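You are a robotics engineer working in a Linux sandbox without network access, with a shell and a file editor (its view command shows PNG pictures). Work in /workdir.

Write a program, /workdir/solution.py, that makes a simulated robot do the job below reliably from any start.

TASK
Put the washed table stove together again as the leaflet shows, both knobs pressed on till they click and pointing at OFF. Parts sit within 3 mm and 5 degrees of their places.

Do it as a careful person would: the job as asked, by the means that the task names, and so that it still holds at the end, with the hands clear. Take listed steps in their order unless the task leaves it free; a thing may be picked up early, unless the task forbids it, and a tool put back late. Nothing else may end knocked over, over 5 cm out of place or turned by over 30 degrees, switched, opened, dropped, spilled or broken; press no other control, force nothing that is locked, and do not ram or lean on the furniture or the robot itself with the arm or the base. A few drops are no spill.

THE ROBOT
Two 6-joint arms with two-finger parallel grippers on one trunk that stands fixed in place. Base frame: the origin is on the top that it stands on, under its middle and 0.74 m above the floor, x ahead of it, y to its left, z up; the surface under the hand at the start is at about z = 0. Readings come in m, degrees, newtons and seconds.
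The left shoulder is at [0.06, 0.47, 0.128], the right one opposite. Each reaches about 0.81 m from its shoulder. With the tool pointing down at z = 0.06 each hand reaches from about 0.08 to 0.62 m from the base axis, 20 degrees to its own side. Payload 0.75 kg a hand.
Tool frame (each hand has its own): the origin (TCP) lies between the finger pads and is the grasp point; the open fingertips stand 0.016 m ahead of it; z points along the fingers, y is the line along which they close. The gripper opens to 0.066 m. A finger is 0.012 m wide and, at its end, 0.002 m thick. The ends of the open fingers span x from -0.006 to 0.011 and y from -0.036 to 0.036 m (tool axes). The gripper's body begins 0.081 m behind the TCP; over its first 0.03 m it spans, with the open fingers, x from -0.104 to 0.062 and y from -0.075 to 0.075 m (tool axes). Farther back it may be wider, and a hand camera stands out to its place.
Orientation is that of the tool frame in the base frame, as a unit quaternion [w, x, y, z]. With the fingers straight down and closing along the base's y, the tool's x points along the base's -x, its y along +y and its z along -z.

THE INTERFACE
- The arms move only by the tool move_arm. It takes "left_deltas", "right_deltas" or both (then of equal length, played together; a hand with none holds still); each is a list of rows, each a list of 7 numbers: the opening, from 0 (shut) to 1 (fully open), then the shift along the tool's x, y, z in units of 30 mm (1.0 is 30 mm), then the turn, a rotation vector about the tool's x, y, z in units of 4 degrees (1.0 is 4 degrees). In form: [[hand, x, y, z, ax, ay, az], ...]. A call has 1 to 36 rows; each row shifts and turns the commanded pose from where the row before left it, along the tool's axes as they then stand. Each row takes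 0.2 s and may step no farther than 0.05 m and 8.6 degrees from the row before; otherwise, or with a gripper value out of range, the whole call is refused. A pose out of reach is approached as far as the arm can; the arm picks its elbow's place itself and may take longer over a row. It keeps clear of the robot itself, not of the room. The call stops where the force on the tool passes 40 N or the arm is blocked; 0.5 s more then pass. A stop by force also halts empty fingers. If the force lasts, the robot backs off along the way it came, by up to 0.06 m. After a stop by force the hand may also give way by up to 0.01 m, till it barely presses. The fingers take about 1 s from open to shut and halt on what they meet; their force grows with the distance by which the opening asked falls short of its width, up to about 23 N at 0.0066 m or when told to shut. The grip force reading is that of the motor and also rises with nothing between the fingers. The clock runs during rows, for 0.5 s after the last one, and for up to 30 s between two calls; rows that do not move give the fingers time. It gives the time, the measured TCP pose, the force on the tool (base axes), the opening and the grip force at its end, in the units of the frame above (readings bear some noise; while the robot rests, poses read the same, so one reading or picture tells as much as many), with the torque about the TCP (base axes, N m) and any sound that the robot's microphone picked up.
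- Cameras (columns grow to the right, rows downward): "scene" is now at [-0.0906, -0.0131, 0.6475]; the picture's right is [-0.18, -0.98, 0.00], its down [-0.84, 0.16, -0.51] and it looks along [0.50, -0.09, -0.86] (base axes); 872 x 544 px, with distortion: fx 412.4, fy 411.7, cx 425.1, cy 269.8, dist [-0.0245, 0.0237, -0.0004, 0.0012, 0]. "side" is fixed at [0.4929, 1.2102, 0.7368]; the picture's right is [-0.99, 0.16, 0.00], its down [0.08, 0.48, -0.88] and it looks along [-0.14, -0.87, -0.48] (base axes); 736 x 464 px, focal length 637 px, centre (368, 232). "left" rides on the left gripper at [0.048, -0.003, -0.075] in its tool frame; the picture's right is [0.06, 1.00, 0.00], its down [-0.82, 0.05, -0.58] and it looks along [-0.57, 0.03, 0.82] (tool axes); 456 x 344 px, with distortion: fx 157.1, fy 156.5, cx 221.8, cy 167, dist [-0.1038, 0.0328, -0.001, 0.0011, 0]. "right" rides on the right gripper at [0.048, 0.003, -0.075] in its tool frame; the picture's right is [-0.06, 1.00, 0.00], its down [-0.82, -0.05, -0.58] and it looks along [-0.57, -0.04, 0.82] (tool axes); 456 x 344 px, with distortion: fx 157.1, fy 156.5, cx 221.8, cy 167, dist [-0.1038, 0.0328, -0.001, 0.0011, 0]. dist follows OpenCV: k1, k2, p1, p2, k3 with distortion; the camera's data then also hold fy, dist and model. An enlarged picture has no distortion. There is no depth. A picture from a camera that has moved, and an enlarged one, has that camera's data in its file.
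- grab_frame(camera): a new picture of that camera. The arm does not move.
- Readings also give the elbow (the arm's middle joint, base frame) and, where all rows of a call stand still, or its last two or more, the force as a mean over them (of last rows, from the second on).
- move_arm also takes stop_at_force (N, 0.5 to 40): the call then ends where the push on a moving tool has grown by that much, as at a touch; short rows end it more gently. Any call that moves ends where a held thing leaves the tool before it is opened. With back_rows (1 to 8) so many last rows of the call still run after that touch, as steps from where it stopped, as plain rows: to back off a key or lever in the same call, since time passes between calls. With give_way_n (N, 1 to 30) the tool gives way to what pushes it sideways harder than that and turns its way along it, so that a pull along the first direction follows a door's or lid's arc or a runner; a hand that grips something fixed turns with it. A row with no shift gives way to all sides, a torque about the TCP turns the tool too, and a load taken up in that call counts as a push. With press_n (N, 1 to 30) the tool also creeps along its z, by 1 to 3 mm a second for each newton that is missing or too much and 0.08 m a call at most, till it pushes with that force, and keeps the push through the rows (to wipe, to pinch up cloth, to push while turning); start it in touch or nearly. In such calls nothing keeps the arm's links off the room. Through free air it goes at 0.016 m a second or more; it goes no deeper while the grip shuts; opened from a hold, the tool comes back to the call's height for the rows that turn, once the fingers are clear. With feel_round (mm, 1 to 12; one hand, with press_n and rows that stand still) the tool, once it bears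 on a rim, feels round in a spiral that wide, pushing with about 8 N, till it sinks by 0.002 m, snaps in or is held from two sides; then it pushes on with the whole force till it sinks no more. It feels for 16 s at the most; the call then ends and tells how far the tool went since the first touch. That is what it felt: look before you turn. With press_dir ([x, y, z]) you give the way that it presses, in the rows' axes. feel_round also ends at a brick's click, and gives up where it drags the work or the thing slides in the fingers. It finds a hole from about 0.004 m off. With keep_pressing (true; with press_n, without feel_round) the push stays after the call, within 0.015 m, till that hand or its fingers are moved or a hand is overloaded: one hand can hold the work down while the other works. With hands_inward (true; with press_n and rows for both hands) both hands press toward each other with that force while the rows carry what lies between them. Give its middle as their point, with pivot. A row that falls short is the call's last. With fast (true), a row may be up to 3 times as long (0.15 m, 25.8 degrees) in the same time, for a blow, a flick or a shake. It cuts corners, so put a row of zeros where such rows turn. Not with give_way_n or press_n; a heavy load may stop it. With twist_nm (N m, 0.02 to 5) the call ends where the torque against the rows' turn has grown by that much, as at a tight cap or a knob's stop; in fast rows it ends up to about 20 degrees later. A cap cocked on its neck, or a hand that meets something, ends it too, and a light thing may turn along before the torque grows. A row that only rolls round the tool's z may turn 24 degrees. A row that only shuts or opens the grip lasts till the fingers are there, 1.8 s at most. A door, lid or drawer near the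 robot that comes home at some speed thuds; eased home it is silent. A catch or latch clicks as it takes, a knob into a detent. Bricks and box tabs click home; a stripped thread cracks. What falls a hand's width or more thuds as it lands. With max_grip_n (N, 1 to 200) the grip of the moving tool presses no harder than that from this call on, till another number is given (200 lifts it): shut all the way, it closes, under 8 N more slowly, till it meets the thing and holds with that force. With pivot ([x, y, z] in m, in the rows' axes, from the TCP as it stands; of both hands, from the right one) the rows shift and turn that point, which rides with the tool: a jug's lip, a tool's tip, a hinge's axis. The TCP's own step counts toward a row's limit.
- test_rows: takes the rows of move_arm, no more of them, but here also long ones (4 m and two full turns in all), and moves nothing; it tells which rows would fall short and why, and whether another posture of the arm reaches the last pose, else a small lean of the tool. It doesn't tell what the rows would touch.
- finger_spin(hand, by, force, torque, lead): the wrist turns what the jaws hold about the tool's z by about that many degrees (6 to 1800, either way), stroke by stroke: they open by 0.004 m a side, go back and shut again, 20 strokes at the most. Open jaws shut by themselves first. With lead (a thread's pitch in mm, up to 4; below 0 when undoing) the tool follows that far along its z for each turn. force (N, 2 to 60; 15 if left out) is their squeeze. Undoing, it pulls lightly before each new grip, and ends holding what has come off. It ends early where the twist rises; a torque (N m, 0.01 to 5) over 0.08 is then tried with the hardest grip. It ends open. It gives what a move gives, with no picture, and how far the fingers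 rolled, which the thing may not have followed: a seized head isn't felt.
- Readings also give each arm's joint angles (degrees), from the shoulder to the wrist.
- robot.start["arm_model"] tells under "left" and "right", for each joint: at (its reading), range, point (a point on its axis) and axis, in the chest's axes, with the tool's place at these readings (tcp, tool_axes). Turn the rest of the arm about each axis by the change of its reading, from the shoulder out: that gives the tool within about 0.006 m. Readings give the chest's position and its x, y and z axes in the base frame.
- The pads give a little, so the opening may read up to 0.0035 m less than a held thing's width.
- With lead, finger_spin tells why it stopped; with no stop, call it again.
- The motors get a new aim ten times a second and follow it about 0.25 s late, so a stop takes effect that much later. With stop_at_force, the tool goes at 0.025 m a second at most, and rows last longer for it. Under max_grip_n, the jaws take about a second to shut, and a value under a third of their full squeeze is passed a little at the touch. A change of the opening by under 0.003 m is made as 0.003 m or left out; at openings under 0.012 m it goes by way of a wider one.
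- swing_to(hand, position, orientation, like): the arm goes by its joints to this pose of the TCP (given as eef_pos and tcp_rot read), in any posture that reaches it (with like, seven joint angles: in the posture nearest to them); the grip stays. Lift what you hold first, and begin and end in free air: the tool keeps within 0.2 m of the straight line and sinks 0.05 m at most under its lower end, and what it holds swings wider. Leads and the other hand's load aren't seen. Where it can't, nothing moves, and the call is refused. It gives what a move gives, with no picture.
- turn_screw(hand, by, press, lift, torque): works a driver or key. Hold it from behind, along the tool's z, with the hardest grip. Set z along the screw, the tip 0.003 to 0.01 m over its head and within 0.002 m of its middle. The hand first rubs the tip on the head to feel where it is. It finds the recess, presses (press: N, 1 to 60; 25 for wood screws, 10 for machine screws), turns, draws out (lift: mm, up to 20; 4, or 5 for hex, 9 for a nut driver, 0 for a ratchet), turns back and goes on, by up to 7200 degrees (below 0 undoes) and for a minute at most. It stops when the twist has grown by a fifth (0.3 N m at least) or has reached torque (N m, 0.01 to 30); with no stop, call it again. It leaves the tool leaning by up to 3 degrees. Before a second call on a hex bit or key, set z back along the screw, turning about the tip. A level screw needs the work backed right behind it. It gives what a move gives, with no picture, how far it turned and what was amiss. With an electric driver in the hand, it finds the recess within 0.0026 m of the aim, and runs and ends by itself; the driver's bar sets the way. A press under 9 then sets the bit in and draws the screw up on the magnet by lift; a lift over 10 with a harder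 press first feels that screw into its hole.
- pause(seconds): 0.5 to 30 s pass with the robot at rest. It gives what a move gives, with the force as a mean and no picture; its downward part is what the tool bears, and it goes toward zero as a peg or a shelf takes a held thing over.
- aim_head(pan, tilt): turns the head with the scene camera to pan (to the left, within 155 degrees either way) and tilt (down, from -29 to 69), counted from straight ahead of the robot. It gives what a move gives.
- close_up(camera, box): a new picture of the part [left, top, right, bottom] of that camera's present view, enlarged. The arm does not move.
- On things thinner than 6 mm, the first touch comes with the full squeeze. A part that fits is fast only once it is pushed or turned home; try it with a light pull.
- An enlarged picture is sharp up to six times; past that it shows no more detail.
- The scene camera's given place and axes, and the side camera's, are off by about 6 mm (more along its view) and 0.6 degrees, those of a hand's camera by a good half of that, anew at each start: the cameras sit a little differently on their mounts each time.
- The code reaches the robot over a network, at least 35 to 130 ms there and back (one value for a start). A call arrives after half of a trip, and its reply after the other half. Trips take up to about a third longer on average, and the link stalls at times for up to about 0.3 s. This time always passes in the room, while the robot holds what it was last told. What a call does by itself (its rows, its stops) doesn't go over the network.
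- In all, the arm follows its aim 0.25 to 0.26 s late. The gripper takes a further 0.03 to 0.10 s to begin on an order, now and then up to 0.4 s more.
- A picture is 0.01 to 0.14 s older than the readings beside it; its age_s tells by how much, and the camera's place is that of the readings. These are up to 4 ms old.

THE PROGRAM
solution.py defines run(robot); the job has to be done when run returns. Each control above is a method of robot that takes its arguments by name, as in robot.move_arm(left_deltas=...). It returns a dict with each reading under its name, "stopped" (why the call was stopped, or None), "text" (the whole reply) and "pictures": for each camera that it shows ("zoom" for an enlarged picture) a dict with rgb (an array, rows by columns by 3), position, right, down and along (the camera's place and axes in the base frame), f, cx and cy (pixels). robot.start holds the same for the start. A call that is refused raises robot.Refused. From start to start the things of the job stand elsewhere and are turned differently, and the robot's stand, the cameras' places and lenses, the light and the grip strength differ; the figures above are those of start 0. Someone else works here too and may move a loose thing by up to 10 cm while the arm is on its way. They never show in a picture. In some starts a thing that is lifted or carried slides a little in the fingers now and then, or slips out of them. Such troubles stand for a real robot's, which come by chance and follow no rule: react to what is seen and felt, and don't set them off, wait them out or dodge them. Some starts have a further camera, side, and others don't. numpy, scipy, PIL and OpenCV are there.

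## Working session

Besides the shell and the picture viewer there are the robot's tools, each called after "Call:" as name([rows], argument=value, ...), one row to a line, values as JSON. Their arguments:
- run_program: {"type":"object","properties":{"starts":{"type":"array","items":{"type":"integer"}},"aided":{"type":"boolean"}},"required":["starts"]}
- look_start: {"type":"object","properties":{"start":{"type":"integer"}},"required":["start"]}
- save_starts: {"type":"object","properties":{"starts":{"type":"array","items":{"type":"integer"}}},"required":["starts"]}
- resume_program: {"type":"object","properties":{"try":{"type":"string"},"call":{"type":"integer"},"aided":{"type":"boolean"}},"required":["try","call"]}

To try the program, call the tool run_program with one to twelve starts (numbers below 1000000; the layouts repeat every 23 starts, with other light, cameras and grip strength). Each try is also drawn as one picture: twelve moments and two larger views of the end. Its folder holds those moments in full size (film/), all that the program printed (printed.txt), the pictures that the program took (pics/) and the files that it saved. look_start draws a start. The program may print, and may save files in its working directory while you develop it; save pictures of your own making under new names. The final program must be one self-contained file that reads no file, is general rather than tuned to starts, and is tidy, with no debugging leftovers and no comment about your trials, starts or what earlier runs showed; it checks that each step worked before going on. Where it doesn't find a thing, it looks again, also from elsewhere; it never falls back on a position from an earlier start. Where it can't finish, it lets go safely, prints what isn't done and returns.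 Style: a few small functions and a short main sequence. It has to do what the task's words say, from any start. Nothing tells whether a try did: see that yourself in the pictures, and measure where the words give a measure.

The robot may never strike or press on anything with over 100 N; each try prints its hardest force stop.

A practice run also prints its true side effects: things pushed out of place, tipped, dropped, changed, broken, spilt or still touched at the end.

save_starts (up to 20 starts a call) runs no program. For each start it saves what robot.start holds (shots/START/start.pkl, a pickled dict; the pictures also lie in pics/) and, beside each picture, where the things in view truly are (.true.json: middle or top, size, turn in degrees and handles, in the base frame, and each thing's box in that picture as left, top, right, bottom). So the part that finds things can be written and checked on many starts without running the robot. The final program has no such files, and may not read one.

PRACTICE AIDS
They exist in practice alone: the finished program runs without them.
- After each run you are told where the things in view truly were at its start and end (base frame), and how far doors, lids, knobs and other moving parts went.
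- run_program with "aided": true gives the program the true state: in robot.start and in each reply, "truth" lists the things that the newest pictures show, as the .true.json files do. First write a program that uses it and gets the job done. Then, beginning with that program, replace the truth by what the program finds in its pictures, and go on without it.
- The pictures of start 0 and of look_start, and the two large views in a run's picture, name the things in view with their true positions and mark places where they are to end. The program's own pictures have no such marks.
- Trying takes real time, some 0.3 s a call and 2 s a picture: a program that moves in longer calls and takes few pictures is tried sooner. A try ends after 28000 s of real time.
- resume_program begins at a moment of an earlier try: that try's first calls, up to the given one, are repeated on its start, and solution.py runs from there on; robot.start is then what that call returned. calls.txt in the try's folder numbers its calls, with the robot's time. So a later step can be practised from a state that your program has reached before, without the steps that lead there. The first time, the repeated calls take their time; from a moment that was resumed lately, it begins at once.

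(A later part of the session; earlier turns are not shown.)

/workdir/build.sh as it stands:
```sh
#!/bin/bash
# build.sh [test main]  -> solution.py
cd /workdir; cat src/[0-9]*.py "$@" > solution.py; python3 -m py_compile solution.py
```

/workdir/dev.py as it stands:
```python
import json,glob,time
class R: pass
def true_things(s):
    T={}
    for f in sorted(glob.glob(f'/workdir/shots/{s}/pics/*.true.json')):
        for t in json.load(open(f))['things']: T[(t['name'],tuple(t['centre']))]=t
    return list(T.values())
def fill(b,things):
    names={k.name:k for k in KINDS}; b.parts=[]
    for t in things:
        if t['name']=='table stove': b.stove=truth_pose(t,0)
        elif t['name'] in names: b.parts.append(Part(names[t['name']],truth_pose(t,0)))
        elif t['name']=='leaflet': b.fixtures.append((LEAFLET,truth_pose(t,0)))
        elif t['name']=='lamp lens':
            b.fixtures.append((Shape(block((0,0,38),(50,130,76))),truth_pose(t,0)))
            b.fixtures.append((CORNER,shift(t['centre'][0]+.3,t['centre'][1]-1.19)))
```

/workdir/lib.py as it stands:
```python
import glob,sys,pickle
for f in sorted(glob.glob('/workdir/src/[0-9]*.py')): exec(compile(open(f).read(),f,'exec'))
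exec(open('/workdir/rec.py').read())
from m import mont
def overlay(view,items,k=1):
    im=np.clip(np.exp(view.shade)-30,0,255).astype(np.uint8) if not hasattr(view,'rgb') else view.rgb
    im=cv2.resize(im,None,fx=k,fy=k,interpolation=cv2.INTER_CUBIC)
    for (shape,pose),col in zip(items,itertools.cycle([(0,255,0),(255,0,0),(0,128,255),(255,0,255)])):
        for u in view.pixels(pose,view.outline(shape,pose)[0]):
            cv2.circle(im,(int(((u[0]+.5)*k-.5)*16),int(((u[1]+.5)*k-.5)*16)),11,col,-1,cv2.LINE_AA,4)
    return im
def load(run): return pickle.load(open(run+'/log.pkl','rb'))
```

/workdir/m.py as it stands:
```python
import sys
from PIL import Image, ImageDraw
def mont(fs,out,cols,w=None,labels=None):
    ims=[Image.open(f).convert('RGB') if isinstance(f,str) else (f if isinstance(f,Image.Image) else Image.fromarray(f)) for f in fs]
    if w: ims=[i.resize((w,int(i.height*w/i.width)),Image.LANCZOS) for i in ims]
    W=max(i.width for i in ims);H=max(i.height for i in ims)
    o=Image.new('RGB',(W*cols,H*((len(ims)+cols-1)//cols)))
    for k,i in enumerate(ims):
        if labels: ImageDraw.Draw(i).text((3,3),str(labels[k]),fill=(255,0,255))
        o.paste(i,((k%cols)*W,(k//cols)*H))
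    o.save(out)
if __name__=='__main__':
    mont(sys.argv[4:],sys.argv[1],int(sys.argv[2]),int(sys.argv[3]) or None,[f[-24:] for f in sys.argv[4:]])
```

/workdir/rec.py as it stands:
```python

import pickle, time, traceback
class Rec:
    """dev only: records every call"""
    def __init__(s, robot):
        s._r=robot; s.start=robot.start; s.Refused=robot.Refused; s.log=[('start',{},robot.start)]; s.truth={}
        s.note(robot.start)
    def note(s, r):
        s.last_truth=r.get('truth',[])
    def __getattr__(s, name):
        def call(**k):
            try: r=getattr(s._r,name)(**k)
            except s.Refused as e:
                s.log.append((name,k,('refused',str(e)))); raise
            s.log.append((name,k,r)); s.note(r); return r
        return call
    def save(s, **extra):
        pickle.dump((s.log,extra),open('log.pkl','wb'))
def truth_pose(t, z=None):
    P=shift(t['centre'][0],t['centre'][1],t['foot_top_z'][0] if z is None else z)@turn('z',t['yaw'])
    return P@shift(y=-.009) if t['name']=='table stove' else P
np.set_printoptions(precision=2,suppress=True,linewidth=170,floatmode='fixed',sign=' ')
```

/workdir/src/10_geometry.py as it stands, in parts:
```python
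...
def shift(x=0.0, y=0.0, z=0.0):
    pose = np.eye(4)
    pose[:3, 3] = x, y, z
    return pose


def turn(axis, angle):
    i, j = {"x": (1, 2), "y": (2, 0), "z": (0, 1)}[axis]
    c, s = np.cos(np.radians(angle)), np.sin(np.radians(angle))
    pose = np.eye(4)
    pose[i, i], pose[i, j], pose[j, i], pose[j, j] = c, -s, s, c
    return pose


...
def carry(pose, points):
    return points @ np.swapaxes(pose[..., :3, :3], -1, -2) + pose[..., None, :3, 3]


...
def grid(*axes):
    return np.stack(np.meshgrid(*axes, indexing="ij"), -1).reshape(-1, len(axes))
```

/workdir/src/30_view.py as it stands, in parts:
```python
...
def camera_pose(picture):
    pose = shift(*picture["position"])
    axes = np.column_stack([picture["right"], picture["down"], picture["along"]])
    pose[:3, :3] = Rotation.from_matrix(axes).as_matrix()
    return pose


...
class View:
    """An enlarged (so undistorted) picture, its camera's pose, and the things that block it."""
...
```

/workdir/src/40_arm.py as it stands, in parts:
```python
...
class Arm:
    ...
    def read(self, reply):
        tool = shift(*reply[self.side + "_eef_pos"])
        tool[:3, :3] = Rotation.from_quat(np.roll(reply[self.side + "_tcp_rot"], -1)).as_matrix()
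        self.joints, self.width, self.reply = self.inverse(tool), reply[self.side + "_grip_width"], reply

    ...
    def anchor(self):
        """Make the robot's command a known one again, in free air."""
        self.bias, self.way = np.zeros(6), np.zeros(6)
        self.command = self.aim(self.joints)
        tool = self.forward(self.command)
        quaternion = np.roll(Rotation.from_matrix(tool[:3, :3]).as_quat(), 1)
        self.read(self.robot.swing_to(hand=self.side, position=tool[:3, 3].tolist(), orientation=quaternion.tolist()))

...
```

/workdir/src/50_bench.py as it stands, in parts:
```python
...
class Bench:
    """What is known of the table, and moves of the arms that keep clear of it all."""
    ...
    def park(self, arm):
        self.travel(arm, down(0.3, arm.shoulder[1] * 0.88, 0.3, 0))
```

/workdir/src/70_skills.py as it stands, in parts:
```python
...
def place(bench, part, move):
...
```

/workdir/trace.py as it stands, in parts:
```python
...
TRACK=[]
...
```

Call:
run_program(starts=[0,1,3,4,6,7,8,10,12,14,17,19], aided=true)

```text
start 0: the program ran to its end; ended at 10 s after 14 calls; force stops 0; side effects: none; picture: runs/011_start0/film.png
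truly, at the start (base frame, m): table stove middle [0.265, -0.057, 0.04], turned -178.0 degrees; drip dish middle [0.188, 0.198, 0.007], turned 62.0 degrees; large burner crown middle [0.131, 0.33, 0.011], turned 66.0 degrees; large flame cap middle [0.36, 0.395, 0.005], turned 48.0 degrees; pan stand middle [0.384, 0.191, 0.025], turned 179.0 degrees; knob bezel middle [0.61, 0.339, 0.004], turned 116.0 degrees; drip dish middle [0.163, -0.324, 0.007], turned 29.0 degrees; small burner crown middle [0.168, -0.562, 0.011], turned -59.0 degrees; small flame cap middle [0.557, -0.406, 0.005], turned 155.0 degrees; pan stand middle [0.405, -0.405, 0.025], turned -116.0 degrees; knob bezel middle [0.422, -0.555, 0.004], turned 28.0 degrees; stove knob middle [0.563, 0.209, 0.014], turned 26.0 degrees; stove knob middle [0.493, -0.623, 0.014], turned 168.0 degrees; thumb nut middle [0.299, 0.465, 0.009], turned -90.0 degrees; thumb nut middle [0.239, 0.465, 0.009], turned -90.0 degrees; lamp lens middle [0.469, 0.505, 0.038], turned -90.0 degrees
truly, at the end (base frame, m): table stove middle [0.265, -0.057, 0.04], turned -178.0 degrees; drip dish middle [0.188, 0.198, 0.007], turned 62.0 degrees; large burner crown middle [0.131, 0.33, 0.011], turned 66.0 degrees; large flame cap middle [0.36, 0.395, 0.005], turned 48.0 degrees; pan stand middle [0.384, 0.191, 0.025], turned 179.0 degrees; knob bezel middle [0.61, 0.339, 0.004], turned 116.0 degrees; drip dish middle [0.163, -0.324, 0.007], turned 29.0 degrees; small burner crown middle [0.168, -0.562, 0.011], turned -59.0 degrees; small flame cap middle [0.557, -0.406, 0.005], turned 155.0 degrees; pan stand middle [0.405, -0.405, 0.025], turned -116.0 degrees; knob bezel middle [0.422, -0.555, 0.004], turned 28.0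 degrees; stove knob middle [0.563, 0.209, 0.014], turned 26.0 degrees; stove knob middle [0.493, -0.623, 0.014], turned 168.0 degrees; thumb nut middle [0.299, 0.465, 0.009], turned -90.0 degrees; thumb nut middle [0.239, 0.465, 0.009], turned -90.0 degrees; lamp lens middle [0.469, 0.505, 0.038], turned -90.0 degrees

start 1: the program ran to its end; ended at 12 s after 14 calls; force stops 0; side effects: none; picture: runs/011_start1/film.png
truly, at the start (base frame, m): table stove middle [0.358, 0.01, 0.04], turned -90.0 degrees; drip dish middle [0.247, 0.325, 0.007], turned -2.0 degrees; large burner crown middle [0.275, 0.473, 0.011], turned -52.0 degrees; large flame cap middle [0.579, 0.278, 0.005], turned 117.0 degrees; pan stand middle [0.434, 0.3, 0.025], turned -90.0 degrees; knob bezel middle [0.403, 0.419, 0.004], turned 49.0 degrees; drip dish middle [0.111, -0.214, 0.007], turned -21.0 degrees; small burner crown middle [0.558, -0.368, 0.011], turned 11.0 degrees; small flame cap middle [0.427, -0.465, 0.005], turned 18.0 degrees; pan stand middle [0.427, -0.272, 0.025], turned -87.0 degrees; knob bezel middle [0.279, -0.355, 0.004], turned 93.0 degrees; stove knob middle [0.685, 0.302, 0.014], turned -6.0 degrees; stove knob middle [0.624, -0.336, 0.014], turned 147.0 degrees; leaflet middle [0.621, -0.02, 0.133], turned -89.0 degrees
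truly, at the end (base frame, m): table stove middle [0.358, 0.01, 0.04], turned -90.0 degrees; drip dish middle [0.247, 0.325, 0.007], turned -2.0 degrees; large burner crown middle [0.275, 0.473, 0.011], turned -52.0 degrees; large flame cap middle [0.579, 0.278, 0.005], turned 117.0 degrees; pan stand middle [0.434, 0.3, 0.025], turned -90.0 degrees; knob bezel middle [0.403, 0.419, 0.004], turned 49.0 degrees; drip dish middle [0.111, -0.214, 0.007], turned -21.0 degrees; small burner crown middle [0.558, -0.368, 0.011], turned 11.0 degrees; small flame cap middle [0.427, -0.465, 0.005], turned 18.0 degrees; pan stand middle [0.427, -0.272, 0.025], turned -87.0 degrees; knob bezel middle [0.279, -0.355, 0.004], turned 93.0 degrees; stove knob middle [0.685, 0.302, 0.014], turned -6.0 degrees; stove knob middle [0.624, -0.336, 0.014], turned 147.0 degrees; thumb nut middle [0.299, 0.565, 0.009], turned -90.0 degrees; thumb nut middle [0.239, 0.565, 0.009], turned -90.0 degrees; lamp lens middle [0.469, 0.605, 0.038], turned -90.0 degrees

start 3: the program ran to its end; ended at 13 s after 14 calls; force stops 0; side effects: none; picture: runs/011_start3/film.png
truly, at the start (base frame, m): table stove middle [0.315, 0.011, 0.04], turned -87.0 degrees; drip dish middle [0.249, 0.32, 0.007], turned -100.0 degrees; large burner crown middle [0.487, 0.516, 0.011], turned -110.0 degrees; large flame cap middle [0.201, 0.449, 0.005], turned -124.0 degrees; pan stand middle [0.441, 0.299, 0.025], turned -87.0 degrees; knob bezel middle [0.313, 0.444, 0.004], turned -68.0 degrees; drip dish middle [0.161, -0.284, 0.007], turned -163.0 degrees; small burner crown middle [0.291, -0.386, 0.011], turned 13.0 degrees; small flame cap middle [0.37, -0.515, 0.005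], turned -23.0 degrees; pan stand middle [0.439, -0.296, 0.025], turned -74.0 degrees; knob bezel middle [0.273, -0.487, 0.004], turned -39.0 degrees; stove knob middle [0.59, 0.349, 0.014], turned 80.0 degrees; stove knob middle [0.462, -0.47, 0.014], turned -164.0 degrees; leaflet middle [0.657, 0.006, 0.133], turned -92.0 degrees
truly, at the end (base frame, m): table stove middle [0.315, 0.011, 0.04], turned -87.0 degrees; drip dish middle [0.249, 0.32, 0.007], turned -100.0 degrees; large burner crown middle [0.487, 0.516, 0.011], turned -110.0 degrees; large flame cap middle [0.201, 0.449, 0.005], turned -124.0 degrees; pan stand middle [0.441, 0.299, 0.025], turned -87.0 degrees; knob bezel middle [0.313, 0.444, 0.004], turned -68.0 degrees; drip dish middle [0.161, -0.284, 0.007], turned -163.0 degrees; small burner crown middle [0.291, -0.386, 0.011], turned 13.0 degrees; small flame cap middle [0.37, -0.515, 0.005], turned -23.0 degrees; pan stand middle [0.439, -0.296, 0.025], turned -74.0 degrees; knob bezel middle [0.273, -0.487, 0.004], turned -39.0 degrees; stove knob middle [0.59, 0.349, 0.014], turned 80.0 degrees; stove knob middle [0.462, -0.47, 0.014], turned -164.0 degrees; thumb nut middle [0.299, 0.565, 0.009], turned -90.0 degrees; thumb nut middle [0.239, 0.565, 0.009], turned -90.0 degrees; lamp lens middle [0.469, 0.605, 0.038], turned -90.0 degrees

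start 4: the program ran to its end; ended at 10 s after 14 calls; force stops 0; side effects: none; picture: runs/011_start4/film.png
truly, at the start (base frame, m): table stove middle [0.313, -0.04, 0.04], turned -90.0 degrees; drip dish middle [0.085, 0.136, 0.007], turned 177.0 degrees; large burner crown middle [0.039, 0.314, 0.011], turned -85.0 degrees; large flame cap middle [0.22, 0.353, 0.005], turned 76.0 degrees; pan stand middle [0.389, 0.257, 0.025], turned 179.0 degrees; knob bezel middle [0.342, 0.441, 0.004], turned -115.0 degrees; drip dish middle [0.07, -0.28, 0.007], turned -59.0 degrees; small burner crown middle [0.271, -0.464, 0.011], turned -24.0 degrees; small flame cap middle [0.563, -0.364, 0.005], turned 106.0 degrees; pan stand middle [0.312, -0.319, 0.025], turned -90.0 degrees; knob bezel middle [0.422, -0.534, 0.004], turned 112.0 degrees; stove knob middle [0.528, 0.314, 0.014], turned -114.0 degrees; stove knob middle [0.464, -0.34, 0.014], turned 63.0 degrees; lamp lens middle [0.419, 0.555, 0.038], turned -90.0 degrees; thumb nut middle [0.249, 0.515, 0.009], turned -90.0 degrees; thumb nut middle [0.189, 0.515, 0.009], turned -90.0 degrees
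truly, at the end (base frame, m): table stove middle [0.313, -0.04, 0.04], turned -90.0 degrees; drip dish middle [0.085, 0.136, 0.007], turned 177.0 degrees; large burner crown middle [0.039, 0.314, 0.011], turned -85.0 degrees; large flame cap middle [0.22, 0.353, 0.005], turned 76.0 degrees; pan stand middle [0.389, 0.257, 0.025], turned 179.0 degrees; knob bezel middle [0.342, 0.441, 0.004], turned -115.0 degrees; drip dish middle [0.07, -0.28, 0.007], turned -59.0 degrees; small burner crown middle [0.271, -0.464, 0.011], turned -24.0 degrees; small flame cap middle [0.563, -0.364, 0.005], turned 106.0 degrees; pan stand middle [0.312, -0.319, 0.025], turned -90.0 degrees; knob bezel middle [0.422, -0.534, 0.004], turned 112.0 degrees; stove knob middle [0.528, 0.314, 0.014], turned -114.0 degrees; stove knob middle [0.464, -0.34, 0.014], turned 63.0 degrees; thumb nut middle [0.249, 0.515, 0.009], turned -90.0 degrees; lamp lens middle [0.419, 0.555, 0.038], turned -90.0 degrees; thumb nut middle [0.189, 0.515, 0.009], turned -90.0 degrees

start 6: the program ran to its end; ended at 10 s after 14 calls; force stops 0; side effects: none; picture: runs/011_start6/film.png
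truly, at the start (base frame, m): table stove middle [0.217, -0.207, 0.04], turned -179.0 degrees; drip dish middle [0.326, 0.01, 0.007], turned 3.0 degrees; large burner crown middle [0.149, 0.188, 0.011], turned 165.0 degrees; large flame cap middle [0.626, 0.283, 0.005], turned 97.0 degrees; pan stand middle [0.604, 0.136, 0.025], turned -19.0 degrees; knob bezel middle [0.376, 0.161, 0.004], turned 40.0 degrees; drip dish middle [0.231, -0.466, 0.007], turned -161.0 degrees; small burner crown middle [0.284, -0.637, 0.011], turned 168.0 degrees; small flame cap middle [0.61, -0.573, 0.005], turned -72.0 degrees; pan stand middle [0.408, -0.501, 0.025], turned -72.0 degrees; knob bezel middle [0.438, -0.706, 0.004], turned 56.0 degrees; stove knob middle [0.29, 0.21, 0.014], turned -98.0 degrees; stove knob middle [0.51, -0.373, 0.014], turned 81.0 degrees; lamp lens middle [0.469, 0.405, 0.038], turned -90.0 degrees; carbon cartridge middle [0.484, 0.545, 0.02], turned -90.0 degrees; fan guard middle [0.304, 0.51, 0.011], turned -90.0 degrees
truly, at the end (base frame, m): table stove middle [0.217, -0.207, 0.04], turned -179.0 degrees; drip dish middle [0.326, 0.01, 0.007], turned 3.0 degrees; large burner crown middle [0.149, 0.188, 0.011], turned 165.0 degrees; large flame cap middle [0.626, 0.283, 0.005], turned 97.0 degrees; pan stand middle [0.604, 0.136, 0.025], turned -19.0 degrees; knob bezel middle [0.376, 0.161, 0.004], turned 40.0 degrees; drip dish middle [0.231, -0.466, 0.007], turned -161.0 degrees; small burner crown middle [0.284, -0.637, 0.011], turned 168.0 degrees; small flame cap middle [0.61, -0.573, 0.005], turned -72.0 degrees; pan stand middle [0.408, -0.501, 0.025], turned -72.0 degrees; knob bezel middle [0.438, -0.706, 0.004], turned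 56.0 degrees; stove knob middle [0.29, 0.21, 0.014], turned -98.0 degrees; stove knob middle [0.51, -0.373, 0.014], turned 81.0 degrees; thumb nut middle [0.299, 0.365, 0.009], turned -90.0 degrees; thumb nut middle [0.239, 0.365, 0.009], turned -90.0 degrees; lamp lens middle [0.469, 0.405, 0.038], turned -90.0 degrees

start 7: the program ran to its end; ended at 9 s after 14 calls; force stops 0; side effects: none; picture: runs/011_start7/film.png
truly, at the start (base frame, m): table stove middle [0.308, -0.09, 0.04], turned -90.0 degrees; drip dish middle [0.202, 0.2, 0.007], turned 177.0 degrees; large burner crown middle [0.052, 0.222, 0.011], turned 53.0 degrees; large flame cap middle [0.211, 0.373, 0.005], turned -30.0 degrees; pan stand middle [0.358, 0.22, 0.025], turned -96.0 degrees; knob bezel middle [0.377, 0.365, 0.004], turned 97.0 degrees; drip dish middle [0.046, -0.303, 0.007], turned -172.0 degrees; small burner crown middle [0.281, -0.334, 0.011], turned -99.0 degrees; small flame cap middle [0.311, -0.544, 0.005], turned 166.0 degrees; pan stand middle [0.398, -0.375, 0.025], turned -90.0 degrees; knob bezel middle [0.534, -0.505, 0.004], turned 99.0 degrees; stove knob middle [0.637, 0.232, 0.014], turned 91.0 degrees; stove knob middle [0.55, -0.604, 0.014], turned 29.0 degrees; lamp lens middle [0.419, 0.505, 0.038], turned -90.0 degrees; thumb nut middle [0.249, 0.465, 0.009], turned -90.0 degrees; thumb nut middle [0.189, 0.465, 0.009], turned -90.0 degrees
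truly, at the end (base frame, m): table stove middle [0.308, -0.09, 0.04], turned -90.0 degrees; drip dish middle [0.202, 0.2, 0.007], turned 177.0 degrees; large burner crown middle [0.052, 0.222, 0.011], turned 53.0 degrees; large flame cap middle [0.211, 0.373, 0.005], turned -30.0 degrees; pan stand middle [0.358, 0.22, 0.025], turned -96.0 degrees; knob bezel middle [0.377, 0.365, 0.004], turned 97.0 degrees; drip dish middle [0.046, -0.303, 0.007], turned -172.0 degrees; small burner crown middle [0.281, -0.334, 0.011], turned -99.0 degrees; small flame cap middle [0.311, -0.544, 0.005], turned 166.0 degrees; pan stand middle [0.398, -0.375, 0.025], turned -90.0 degrees; knob bezel middle [0.534, -0.505, 0.004], turned 99.0 degrees; stove knob middle [0.637, 0.232, 0.014], turned 91.0 degrees; stove knob middle [0.55, -0.604, 0.014], turned 29.0 degrees; lamp lens middle [0.419, 0.505, 0.038], turned -90.0 degrees; thumb nut middle [0.249, 0.465, 0.009], turned -90.0 degrees; thumb nut middle [0.189, 0.465, 0.009], turned -90.0 degrees

start 8: the program ran to its end; ended at 10 s after 14 calls; force stops 0; side effects: none; picture: runs/011_start8/film.png
truly, at the start (base frame, m): table stove middle [0.314, -0.03, 0.04], turned 94.0 degrees; drip dish middle [0.232, 0.243, 0.007], turned -94.0 degrees; large burner crown middle [0.199, 0.363, 0.011], turned 43.0 degrees; large flame cap middle [0.371, 0.333, 0.005], turned 177.0 degrees; pan stand middle [0.516, 0.274, 0.025], turned 96.0 degrees; knob bezel middle [0.378, 0.459, 0.004], turned 105.0 degrees; drip dish middle [0.212, -0.367, 0.007], turned 123.0 degrees; small burner crown middle [0.231, -0.534, 0.011], turned -78.0 degrees; small flame cap middle [0.534, -0.434, 0.005],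 turned -48.0 degrees; pan stand middle [0.384, -0.33, 0.025], turned -90.0 degrees; knob bezel middle [0.409, -0.469, 0.004], turned 146.0 degrees; stove knob middle [0.501, 0.486, 0.014], turned -123.0 degrees; stove knob middle [0.431, -0.552, 0.014], turned -68.0 degrees; lamp lens middle [0.419, 0.555, 0.038], turned -90.0 degrees; thumb nut middle [0.249, 0.515, 0.009], turned -90.0 degrees; thumb nut middle [0.189, 0.515, 0.009], turned -90.0 degrees
truly, at the end (base frame, m): table stove middle [0.314, -0.03, 0.04], turned 94.0 degrees; drip dish middle [0.232, 0.243, 0.007], turned -94.0 degrees; large burner crown middle [0.199, 0.363, 0.011], turned 43.0 degrees; large flame cap middle [0.371, 0.333, 0.005], turned 177.0 degrees; pan stand middle [0.516, 0.274, 0.025], turned 96.0 degrees; knob bezel middle [0.378, 0.459, 0.004], turned 105.0 degrees; drip dish middle [0.212, -0.367, 0.007], turned 123.0 degrees; small burner crown middle [0.231, -0.534, 0.011], turned -78.0 degrees; small flame cap middle [0.534, -0.434, 0.005], turned -48.0 degrees; pan stand middle [0.384, -0.33, 0.025], turned -90.0 degrees; knob bezel middle [0.409, -0.469, 0.004], turned 146.0 degrees; stove knob middle [0.501, 0.486, 0.014], turned -123.0 degrees; stove knob middle [0.431, -0.552, 0.014], turned -68.0 degrees; thumb nut middle [0.249, 0.515, 0.009], turned -90.0 degrees; lamp lens middle [0.419, 0.555, 0.038], turned -90.0 degrees; thumb nut middle [0.189, 0.515, 0.009], turned -90.0 degrees

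start 10: the program ran to its end; ended at 10 s after 14 calls; force stops 0; side effects: none; picture: runs/011_start10/film.png
truly, at the start (base frame, m): table stove middle [0.37, -0.094, 0.04], turned -86.0 degrees; drip dish middle [0.153, 0.261, 0.007], turned -130.0 degrees; large burner crown middle [0.08, 0.129, 0.011], turned -66.0 degrees; large flame cap middle [0.399, 0.348, 0.005], turned 5.0 degrees; pan stand middle [0.394, 0.218, 0.025], turned -82.0 degrees; knob bezel middle [0.308, 0.382, 0.004], turned -129.0 degrees; drip dish middle [0.232, -0.384, 0.007], turned -103.0 degrees; small burner crown middle [0.126, -0.105, 0.011], turned 79.0 degrees; small flame cap middle [0.186, -0.493, 0.005], turned 83.0 degrees; pan stand middle [0.444, -0.406, 0.025], turned 175.0 degrees; knob bezel middle [0.421, -0.603, 0.004], turned -89.0 degrees; stove knob middle [0.547, 0.238, 0.014], turned 159.0 degrees; stove knob middle [0.562, -0.572, 0.014], turned -159.0 degrees; lamp lens middle [0.469, 0.505, 0.038], turned -90.0 degrees; thumb nut middle [0.299, 0.465, 0.009], turned -90.0 degrees; thumb nut middle [0.239, 0.465, 0.009], turned -90.0 degrees
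truly, at the end (base frame, m): table stove middle [0.37, -0.094, 0.04], turned -86.0 degrees; drip dish middle [0.153, 0.261, 0.007], turned -130.0 degrees; large burner crown middle [0.08, 0.129, 0.011], turned -66.0 degrees; large flame cap middle [0.399, 0.348, 0.005], turned 5.0 degrees; pan stand middle [0.394, 0.218, 0.025], turned -82.0 degrees; knob bezel middle [0.308, 0.382, 0.004], turned -129.0 degrees; drip dish middle [0.232, -0.384, 0.007], turned -103.0 degrees; small burner crown middle [0.126, -0.105, 0.011], turned 79.0 degrees; small flame cap middle [0.186, -0.493, 0.005], turned 83.0 degrees; pan stand middle [0.444, -0.406, 0.025], turned 175.0 degrees; knob bezel middle [0.421, -0.603, 0.004], turned -89.0 degrees; stove knob middle [0.547, 0.238, 0.014], turned 159.0 degrees; stove knob middle [0.562, -0.572, 0.014], turned -159.0 degrees; thumb nut middle [0.299, 0.465, 0.009], turned -90.0 degrees; thumb nut middle [0.239, 0.465, 0.009], turned -90.0 degrees; lamp lens middle [0.469, 0.505, 0.038], turned -90.0 degrees

start 12: the program ran to its end; ended at 12 s after 14 calls; force stops 0; side effects: none; picture: runs/011_start12/film.png
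truly, at the start (base frame, m): table stove middle [0.297, -0.045, 0.04], turned 175.0 degrees; drip dish middle [0.253, 0.238, 0.007], turned -104.0 degrees; large burner crown middle [0.204, 0.421, 0.011], turned 136.0 degrees; large flame cap middle [0.548, 0.379, 0.005], turned 62.0 degrees; pan stand middle [0.446, 0.221, 0.025], turned 98.0 degrees; knob bezel middle [0.491, 0.463, 0.004], turned -180.0 degrees; drip dish middle [0.225, -0.347, 0.007], turned -87.0 degrees; small burner crown middle [0.299, -0.47, 0.011], turned 3.0 degrees; small flame cap middle [0.108, -0.319, 0.005], turned 30.0 degrees; pan stand middle [0.435, -0.379, 0.025], turned -79.0 degrees; knob bezel middle [0.611, -0.29, 0.004], turned -28.0 degrees; stove knob middle [0.327, 0.378, 0.014], turned -89.0 degrees; stove knob middle [0.419, -0.501, 0.014], turned 127.0 degrees; leaflet middle [0.651, -0.027, 0.133], turned -90.0 degrees
truly, at the end (base frame, m): table stove middle [0.297, -0.045, 0.04], turned 175.0 degrees; drip dish middle [0.253, 0.238, 0.007], turned -104.0 degrees; large burner crown middle [0.204, 0.421, 0.011], turned 136.0 degrees; large flame cap middle [0.548, 0.379, 0.005], turned 62.0 degrees; pan stand middle [0.446, 0.221, 0.025], turned 98.0 degrees; knob bezel middle [0.491, 0.463, 0.004], turned -180.0 degrees; drip dish middle [0.225, -0.347, 0.007], turned -87.0 degrees; small burner crown middle [0.299, -0.47, 0.011], turned 3.0 degrees; small flame cap middle [0.108, -0.319, 0.005], turned 30.0 degrees; pan stand middle [0.435, -0.379, 0.025], turned -79.0 degrees; knob bezel middle [0.611, -0.29, 0.004], turned -28.0 degrees; stove knob middle [0.327, 0.378, 0.014], turned -89.0 degrees; stove knob middle [0.419, -0.501, 0.014], turned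 127.0 degrees; thumb nut middle [0.299, 0.515, 0.009], turned -90.0 degrees; thumb nut middle [0.239, 0.515, 0.009], turned -90.0 degrees; lamp lens middle [0.469, 0.555, 0.038], turned -90.0 degrees

start 14: the program ran to its end; ended at 9 s after 14 calls; force stops 0; side effects: none; picture: runs/011_start14/film.png
truly, at the start (base frame, m): table stove middle [0.286, -0.171, 0.04], turned 171.0 degrees; drip dish middle [0.248, 0.126, 0.007], turned -125.0 degrees; large burner crown middle [0.353, 0.265, 0.011], turned -96.0 degrees; large flame cap middle [0.484, 0.284, 0.005], turned -99.0 degrees; pan stand middle [0.458, 0.144, 0.025], turned -91.0 degrees; knob bezel middle [0.224, 0.281, 0.004], turned -160.0 degrees; drip dish middle [0.18, -0.614, 0.007], turned -53.0 degrees; small burner crown middle [0.245, -0.446, 0.011], turned -148.0 degrees; small flame cap middle [0.574, -0.487, 0.005], turned -150.0 degrees; pan stand middle [0.375, -0.537, 0.025], turned 102.0 degrees; knob bezel middle [0.413, -0.662, 0.004], turned 86.0 degrees; stove knob middle [0.659, 0.099, 0.014], turned -129.0 degrees; stove knob middle [0.5, -0.71, 0.014], turned -53.0 degrees; fan guard middle [0.304, 0.51, 0.011], turned -90.0 degrees; thumb nut middle [0.299, 0.365, 0.009], turned -90.0 degrees; lamp lens middle [0.469, 0.405, 0.038], turned -90.0 degrees
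truly, at the end (base frame, m): table stove middle [0.286, -0.171, 0.04], turned 171.0 degrees; drip dish middle [0.248, 0.126, 0.007], turned -125.0 degrees; large burner crown middle [0.353, 0.265, 0.011], turned -96.0 degrees; large flame cap middle [0.484, 0.284, 0.005], turned -99.0 degrees; pan stand middle [0.458, 0.144, 0.025], turned -91.0 degrees; knob bezel middle [0.224, 0.281, 0.004], turned -160.0 degrees; drip dish middle [0.18, -0.614, 0.007], turned -53.0 degrees; small burner crown middle [0.245, -0.446, 0.011], turned -148.0 degrees; small flame cap middle [0.574, -0.487, 0.005], turned -150.0 degrees; pan stand middle [0.375, -0.537, 0.025], turned 102.0 degrees; knob bezel middle [0.413, -0.662, 0.004], turned 86.0 degrees; stove knob middle [0.659, 0.099, 0.014], turned -129.0 degrees; stove knob middle [0.5, -0.71, 0.014], turned -53.0 degrees; thumb nut middle [0.299, 0.365, 0.009], turned -90.0 degrees; thumb nut middle [0.239, 0.365, 0.009], turned -90.0 degrees; lamp lens middle [0.469, 0.405, 0.038], turned -90.0 degrees

start 17: the program ran to its end; ended at 12 s after 14 calls; force stops 0; side effects: none; picture: runs/011_start17/film.png
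truly, at the start (base frame, m): table stove middle [0.301, -0.047, 0.04], turned -90.0 degrees; drip dish middle [0.237, 0.252, 0.007], turned -89.0 degrees; large burner crown middle [0.393, 0.402, 0.011], turned 11.0 degrees; large flame cap middle [0.192, 0.384, 0.005], turned 117.0 degrees; pan stand middle [0.386, 0.266, 0.025], turned -93.0 degrees; knob bezel middle [0.102, 0.205, 0.004], turned 153.0 degrees; drip dish middle [0.227, -0.326, 0.007], turned -92.0 degrees; small burner crown middle [0.121, -0.315, 0.011], turned -76.0 degrees; small flame cap middle [0.517, -0.488, 0.005], turned -171.0 degrees; pan stand middle [0.391, -0.373, 0.025], turned -89.0 degrees; knob bezel middle [0.323, -0.52, 0.004], turned 151.0 degrees; stove knob middle [0.498, 0.397, 0.014], turned -164.0 degrees; stove knob middle [0.532, -0.332, 0.014], turned -152.0 degrees; leaflet middle [0.587, -0.049, 0.133], turned -88.0 degrees
truly, at the end (base frame, m): table stove middle [0.301, -0.047, 0.04], turned -90.0 degrees; drip dish middle [0.237, 0.252, 0.007], turned -89.0 degrees; large burner crown middle [0.393, 0.402, 0.011], turned 11.0 degrees; large flame cap middle [0.192, 0.384, 0.005], turned 117.0 degrees; pan stand middle [0.386, 0.266, 0.025], turned -93.0 degrees; knob bezel middle [0.102, 0.205, 0.004], turned 153.0 degrees; drip dish middle [0.227, -0.326, 0.007], turned -92.0 degrees; small burner crown middle [0.121, -0.315, 0.011], turned -76.0 degrees; small flame cap middle [0.517, -0.488, 0.005], turned -171.0 degrees; pan stand middle [0.391, -0.373, 0.025], turned -89.0 degrees; knob bezel middle [0.323, -0.52, 0.004], turned 151.0 degrees; stove knob middle [0.498, 0.397, 0.014], turned -164.0 degrees; stove knob middle [0.532, -0.332, 0.014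], turned -152.0 degrees; thumb nut middle [0.249, 0.515, 0.009], turned -90.0 degrees; lamp lens middle [0.419, 0.555, 0.038], turned -90.0 degrees; thumb nut middle [0.189, 0.515, 0.009], turned -90.0 degrees

start 19: the program ran to its end; ended at 12 s after 14 calls; force stops 0; side effects: none; picture: runs/011_start19/film.png
truly, at the start (base frame, m): table stove middle [0.28, 0.047, 0.04], turned 7.0 degrees; drip dish middle [0.257, 0.307, 0.007], turned -66.0 degrees; large burner crown middle [0.313, 0.449, 0.011], turned -50.0 degrees; large flame cap middle [0.448, 0.514, 0.005], turned -107.0 degrees; pan stand middle [0.434, 0.3, 0.025], turned -90.0 degrees; knob bezel middle [0.583, 0.374, 0.004], turned -159.0 degrees; drip dish middle [0.297, -0.226, 0.007], turned 139.0 degrees; small burner crown middle [0.361, -0.366, 0.011], turned -167.0 degrees; small flame cap middle [0.125, -0.343, 0.005], turned 147.0 degrees; pan stand middle [0.522, -0.317, 0.025], turned -4.0 degrees; knob bezel middle [0.209, -0.385, 0.004], turned 57.0 degrees; stove knob middle [0.404, 0.412, 0.014], turned 46.0 degrees; stove knob middle [0.537, -0.449, 0.014], turned -178.0 degrees; leaflet middle [0.645, 0.082, 0.133], turned -94.0 degrees
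truly, at the end (base frame, m): table stove middle [0.28, 0.047, 0.04], turned 7.0 degrees; drip dish middle [0.257, 0.307, 0.007], turned -66.0 degrees; large burner crown middle [0.313, 0.449, 0.011], turned -50.0 degrees; large flame cap middle [0.448, 0.514, 0.005], turned -107.0 degrees; pan stand middle [0.434, 0.3, 0.025], turned -90.0 degrees; knob bezel middle [0.583, 0.374, 0.004], turned -159.0 degrees; drip dish middle [0.297, -0.226, 0.007], turned 139.0 degrees; small burner crown middle [0.361, -0.366, 0.011], turned -167.0 degrees; small flame cap middle [0.125, -0.343, 0.005], turned 147.0 degrees; pan stand middle [0.522, -0.317, 0.025], turned -4.0 degrees; knob bezel middle [0.209, -0.385, 0.004], turned 57.0 degrees; stove knob middle [0.404, 0.412, 0.014], turned 46.0 degrees; stove knob middle [0.537, -0.449, 0.014], turned -178.0 degrees; thumb nut middle [0.299, 0.565, 0.009], turned -90.0 degrees; thumb nut middle [0.239, 0.565, 0.009], turned -90.0 degrees; lamp lens middle [0.469, 0.605, 0.038], turned -90.0 degrees
```

```bash
cd /workdir; cat > a17.py <<'E'
from lib import *
S=[0,1,3,4,6,7,8,10,12,14,17,19]; D={}
for s in S:
    log,e=load(f'runs/011_start{s}'); T={}
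    for n,k,r in log:
        for t in (r.get('truth') or []): T[t['name'],tuple(t['centre'])]=t
    D[s]=dict(views=e['views'],joints=e['joints'],things=list(T.values()))
pickle.dump(D,open('heads.pkl','wb'))
print([(round(k['pictures']['zoom']['f']),round(k['pictures']['zoom']['cx']),round(k['pictures']['zoom']['cy'])) for n,_,k in log if n=='close_up'][:4])
mont([D[s]['views'][k][0]['rgb'] for s in (14,7,10) for k in (0,1)],'v/a.png',2,900)
E
python3 a17.py
```

```text
[(877, 819, 521), (874, 817, 17), (880, 15, 521), (876, 17, 17)]
```

View /workdir/v/a.png

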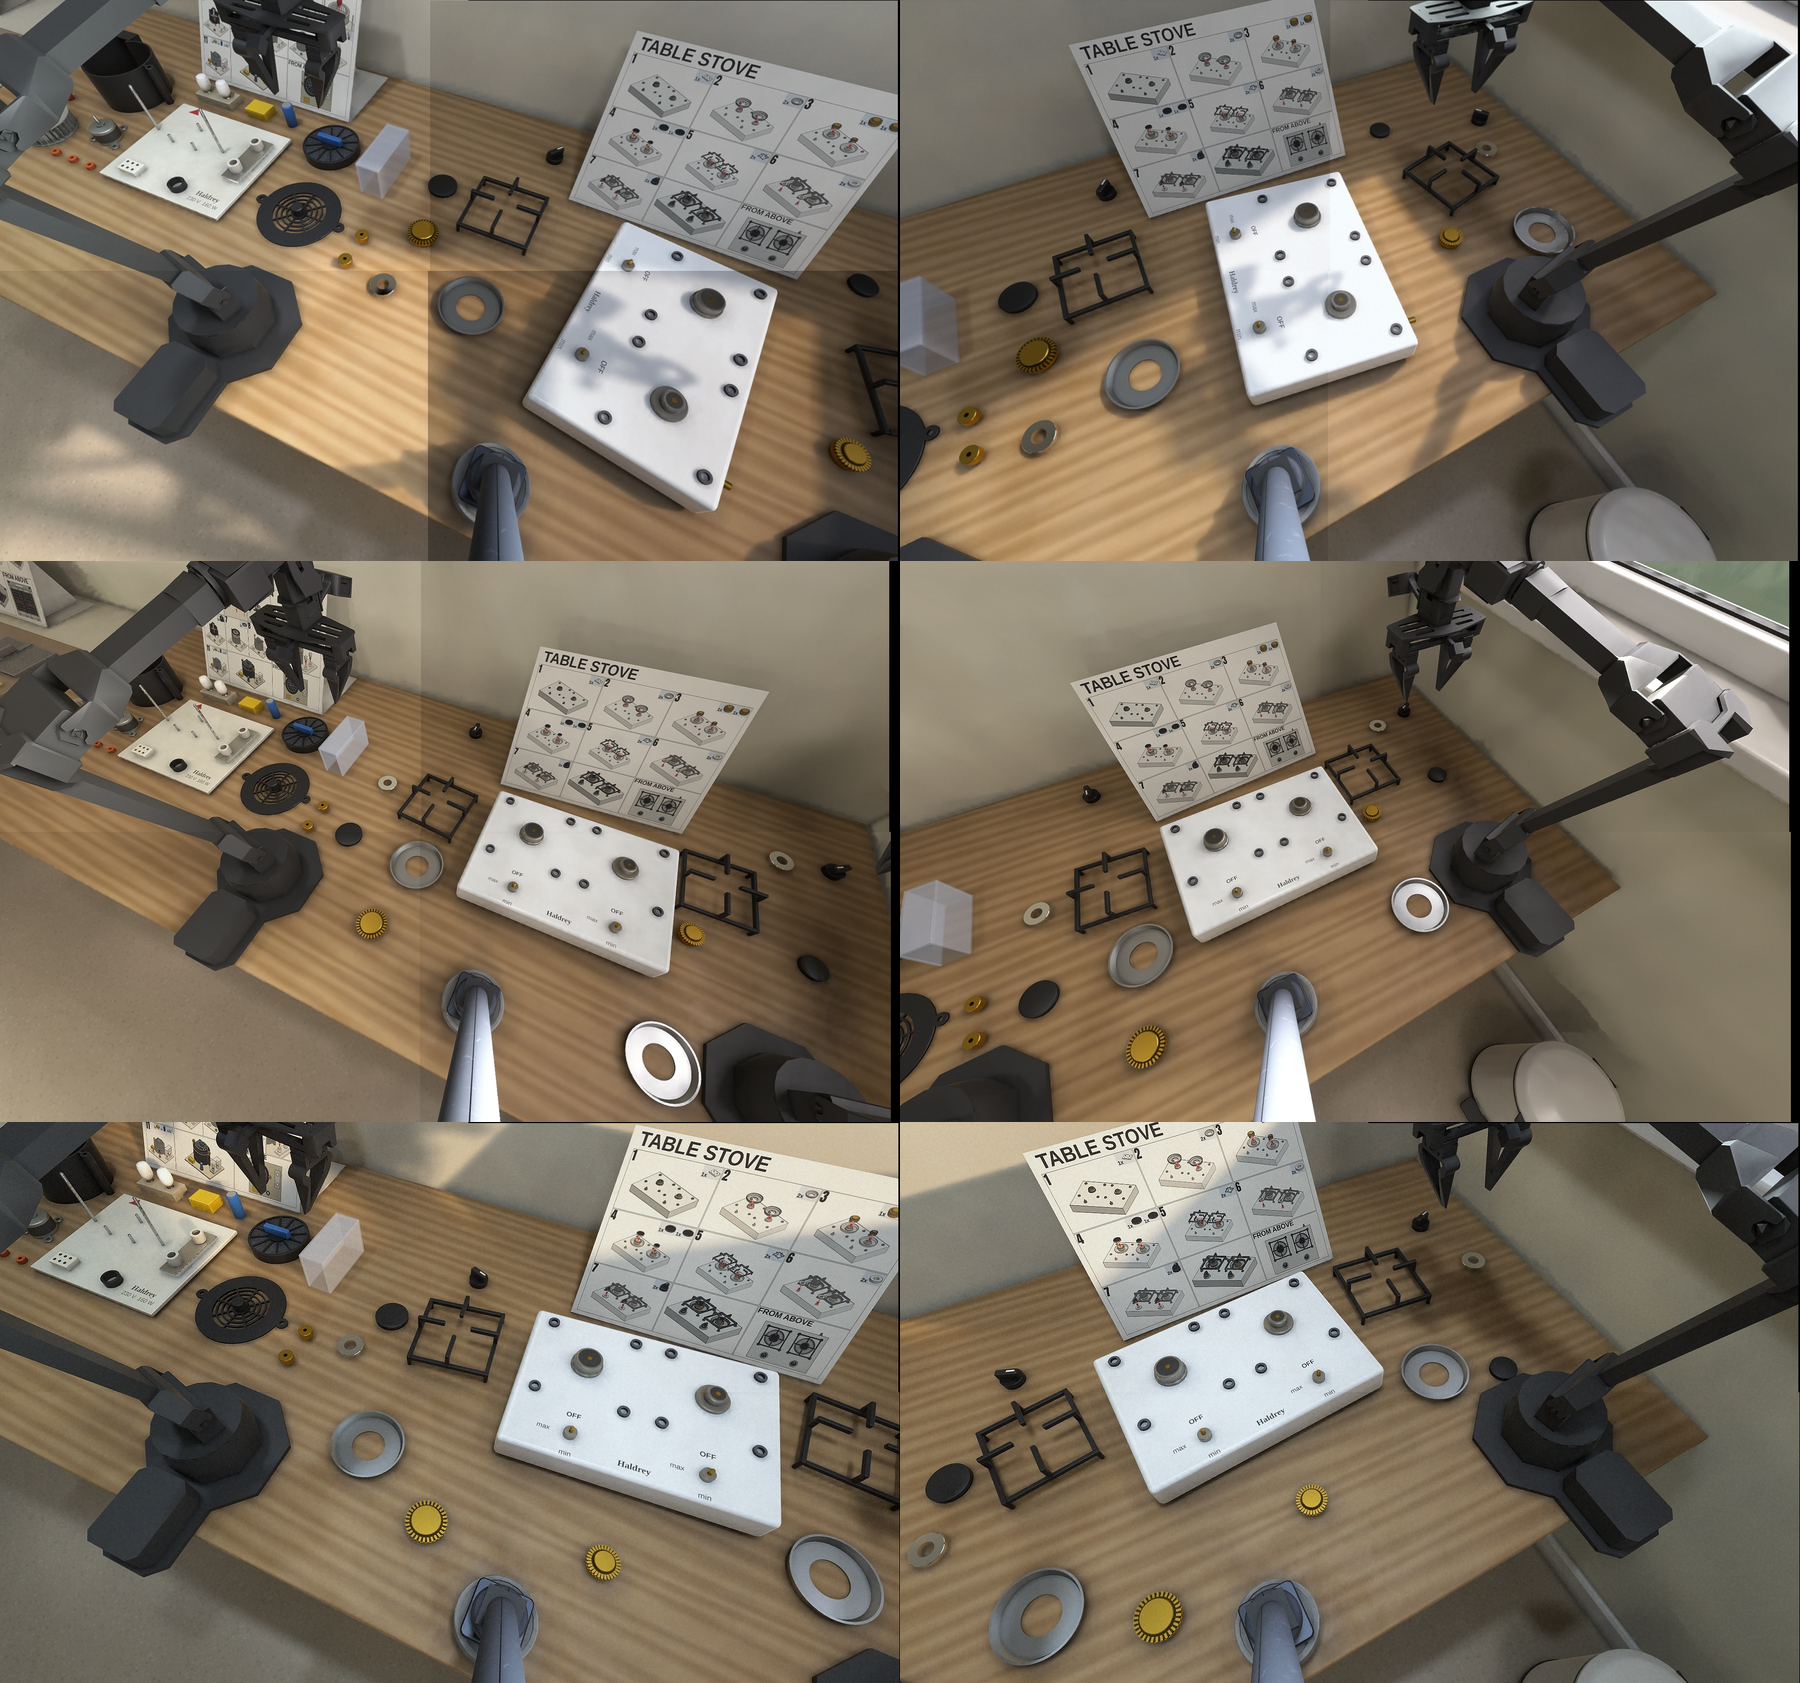

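```bash
cd /workdir; cat > src/80_survey.py <<'E'
# ---------------------------------------------------------------- the survey

HEAD = np.array([-0.09, 0.0, 0.645])
CELL = np.array([0.40, 0.34])
CELLS = grid([0.12, 0.52], [-0.6, -0.26, 0.08, 0.42])


def head_view(robot, place, radius):
    """An enlarged picture from the head camera of the table round a place."""
    sight = np.r_[place, 0] - HEAD
    tilt = np.degrees(np.arctan2(-sight[2], norm(sight[:2])))
    robot.aim_head(pan=float(np.degrees(np.arctan2(sight[1], sight[0]))), tilt=float(min(tilt, 68.5)))
    lens = robot.start["pictures"]["scene"]
    size = np.array(lens["rgb"].shape[1::-1])
    half = size * min(lens["f"] * radius * -sight[2] / (sight @ sight) / size[1], 0.5)
    picture = robot.close_up(camera="scene", box=[int(v) for v in (*(size / 2 - half), *(size / 2 + half))])
    return View(picture["pictures"]["zoom"], camera_pose(picture["pictures"]["zoom"]))


E
cat > t6.py <<'E'
exec(open('/workdir/dev.py').read())
def run(robot):
    robot=ROB[0]=Rec(robot); V=[]
    try:
        b=Bench(robot)
        for arm in b.arms: arm.anchor(); b.park(arm)
        for c,r in [((.32,-.07),.45)]+[(c,.35) for c in CELLS]:
            v=head_view(robot,c,r); V.append((dict(rgb=v.rgb,f=v.focal,cx=v.centre[0],cy=v.centre[1]),v.pose))
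    except Exception: traceback.print_exc(file=sys.stdout)
    finally: robot.save(views=V,joints=[a.joints for a in b.arms],track=TRACK)
E
sed -i 's/down(0.3, arm.shoulder\[1\] \* 0.88, 0.3, 0)/down(0.3, arm.shoulder[1] * 0.88, 0.36, 0)/' src/50_bench.py
./build.sh rec.py trace.py t6.py; cat > a18.py <<'E'
from lib import *
# check the cell coverage with an ideal head
for c in CELLS:
    sight=np.r_[c,0]-HEAD; tl=min(np.degrees(np.arctan2(-sight[2],norm(sight[:2]))),68.5); pan=np.degrees(np.arctan2(sight[1],sight[0]))
    P=shift(*HEAD)@turn('z',pan)@turn('y',90+tl)@turn('z',-90)
    pts=np.pad(c+grid([-1,1],[-1,1])*(CELL/2+.05),((0,0),(0,1))); l=carry(inv(P),pts); u=l[:,:2]/l[:,2:]
    h=.35*-sight[2]/(sight@sight)
    print(c,(np.abs(u).max(0)/[h*1.6,h]),'px/mm',272/h/norm(sight)/1000)
E
python3 a18.py
```

```text
[ 0.12 -0.60] [ 0.86  1.07] px/mm 1.0911417426417578
[ 0.12 -0.26] [ 0.68  1.18] px/mm 0.8752759174125739
[ 0.12  0.08] [ 0.61  1.16] px/mm 0.8229597707044184
[ 0.12  0.42] [ 0.76  1.14] px/mm 0.9612777227844357
[ 0.52 -0.60] [ 1.00  1.26] px/mm 1.291028209468975
[ 0.52 -0.26] [ 0.87  1.20] px/mm 1.1145723245764707
[ 0.52  0.08] [ 0.75  1.01] px/mm 1.0739768709368203
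[ 0.52  0.42] [ 0.94  1.27] px/mm 1.183308241934875
```

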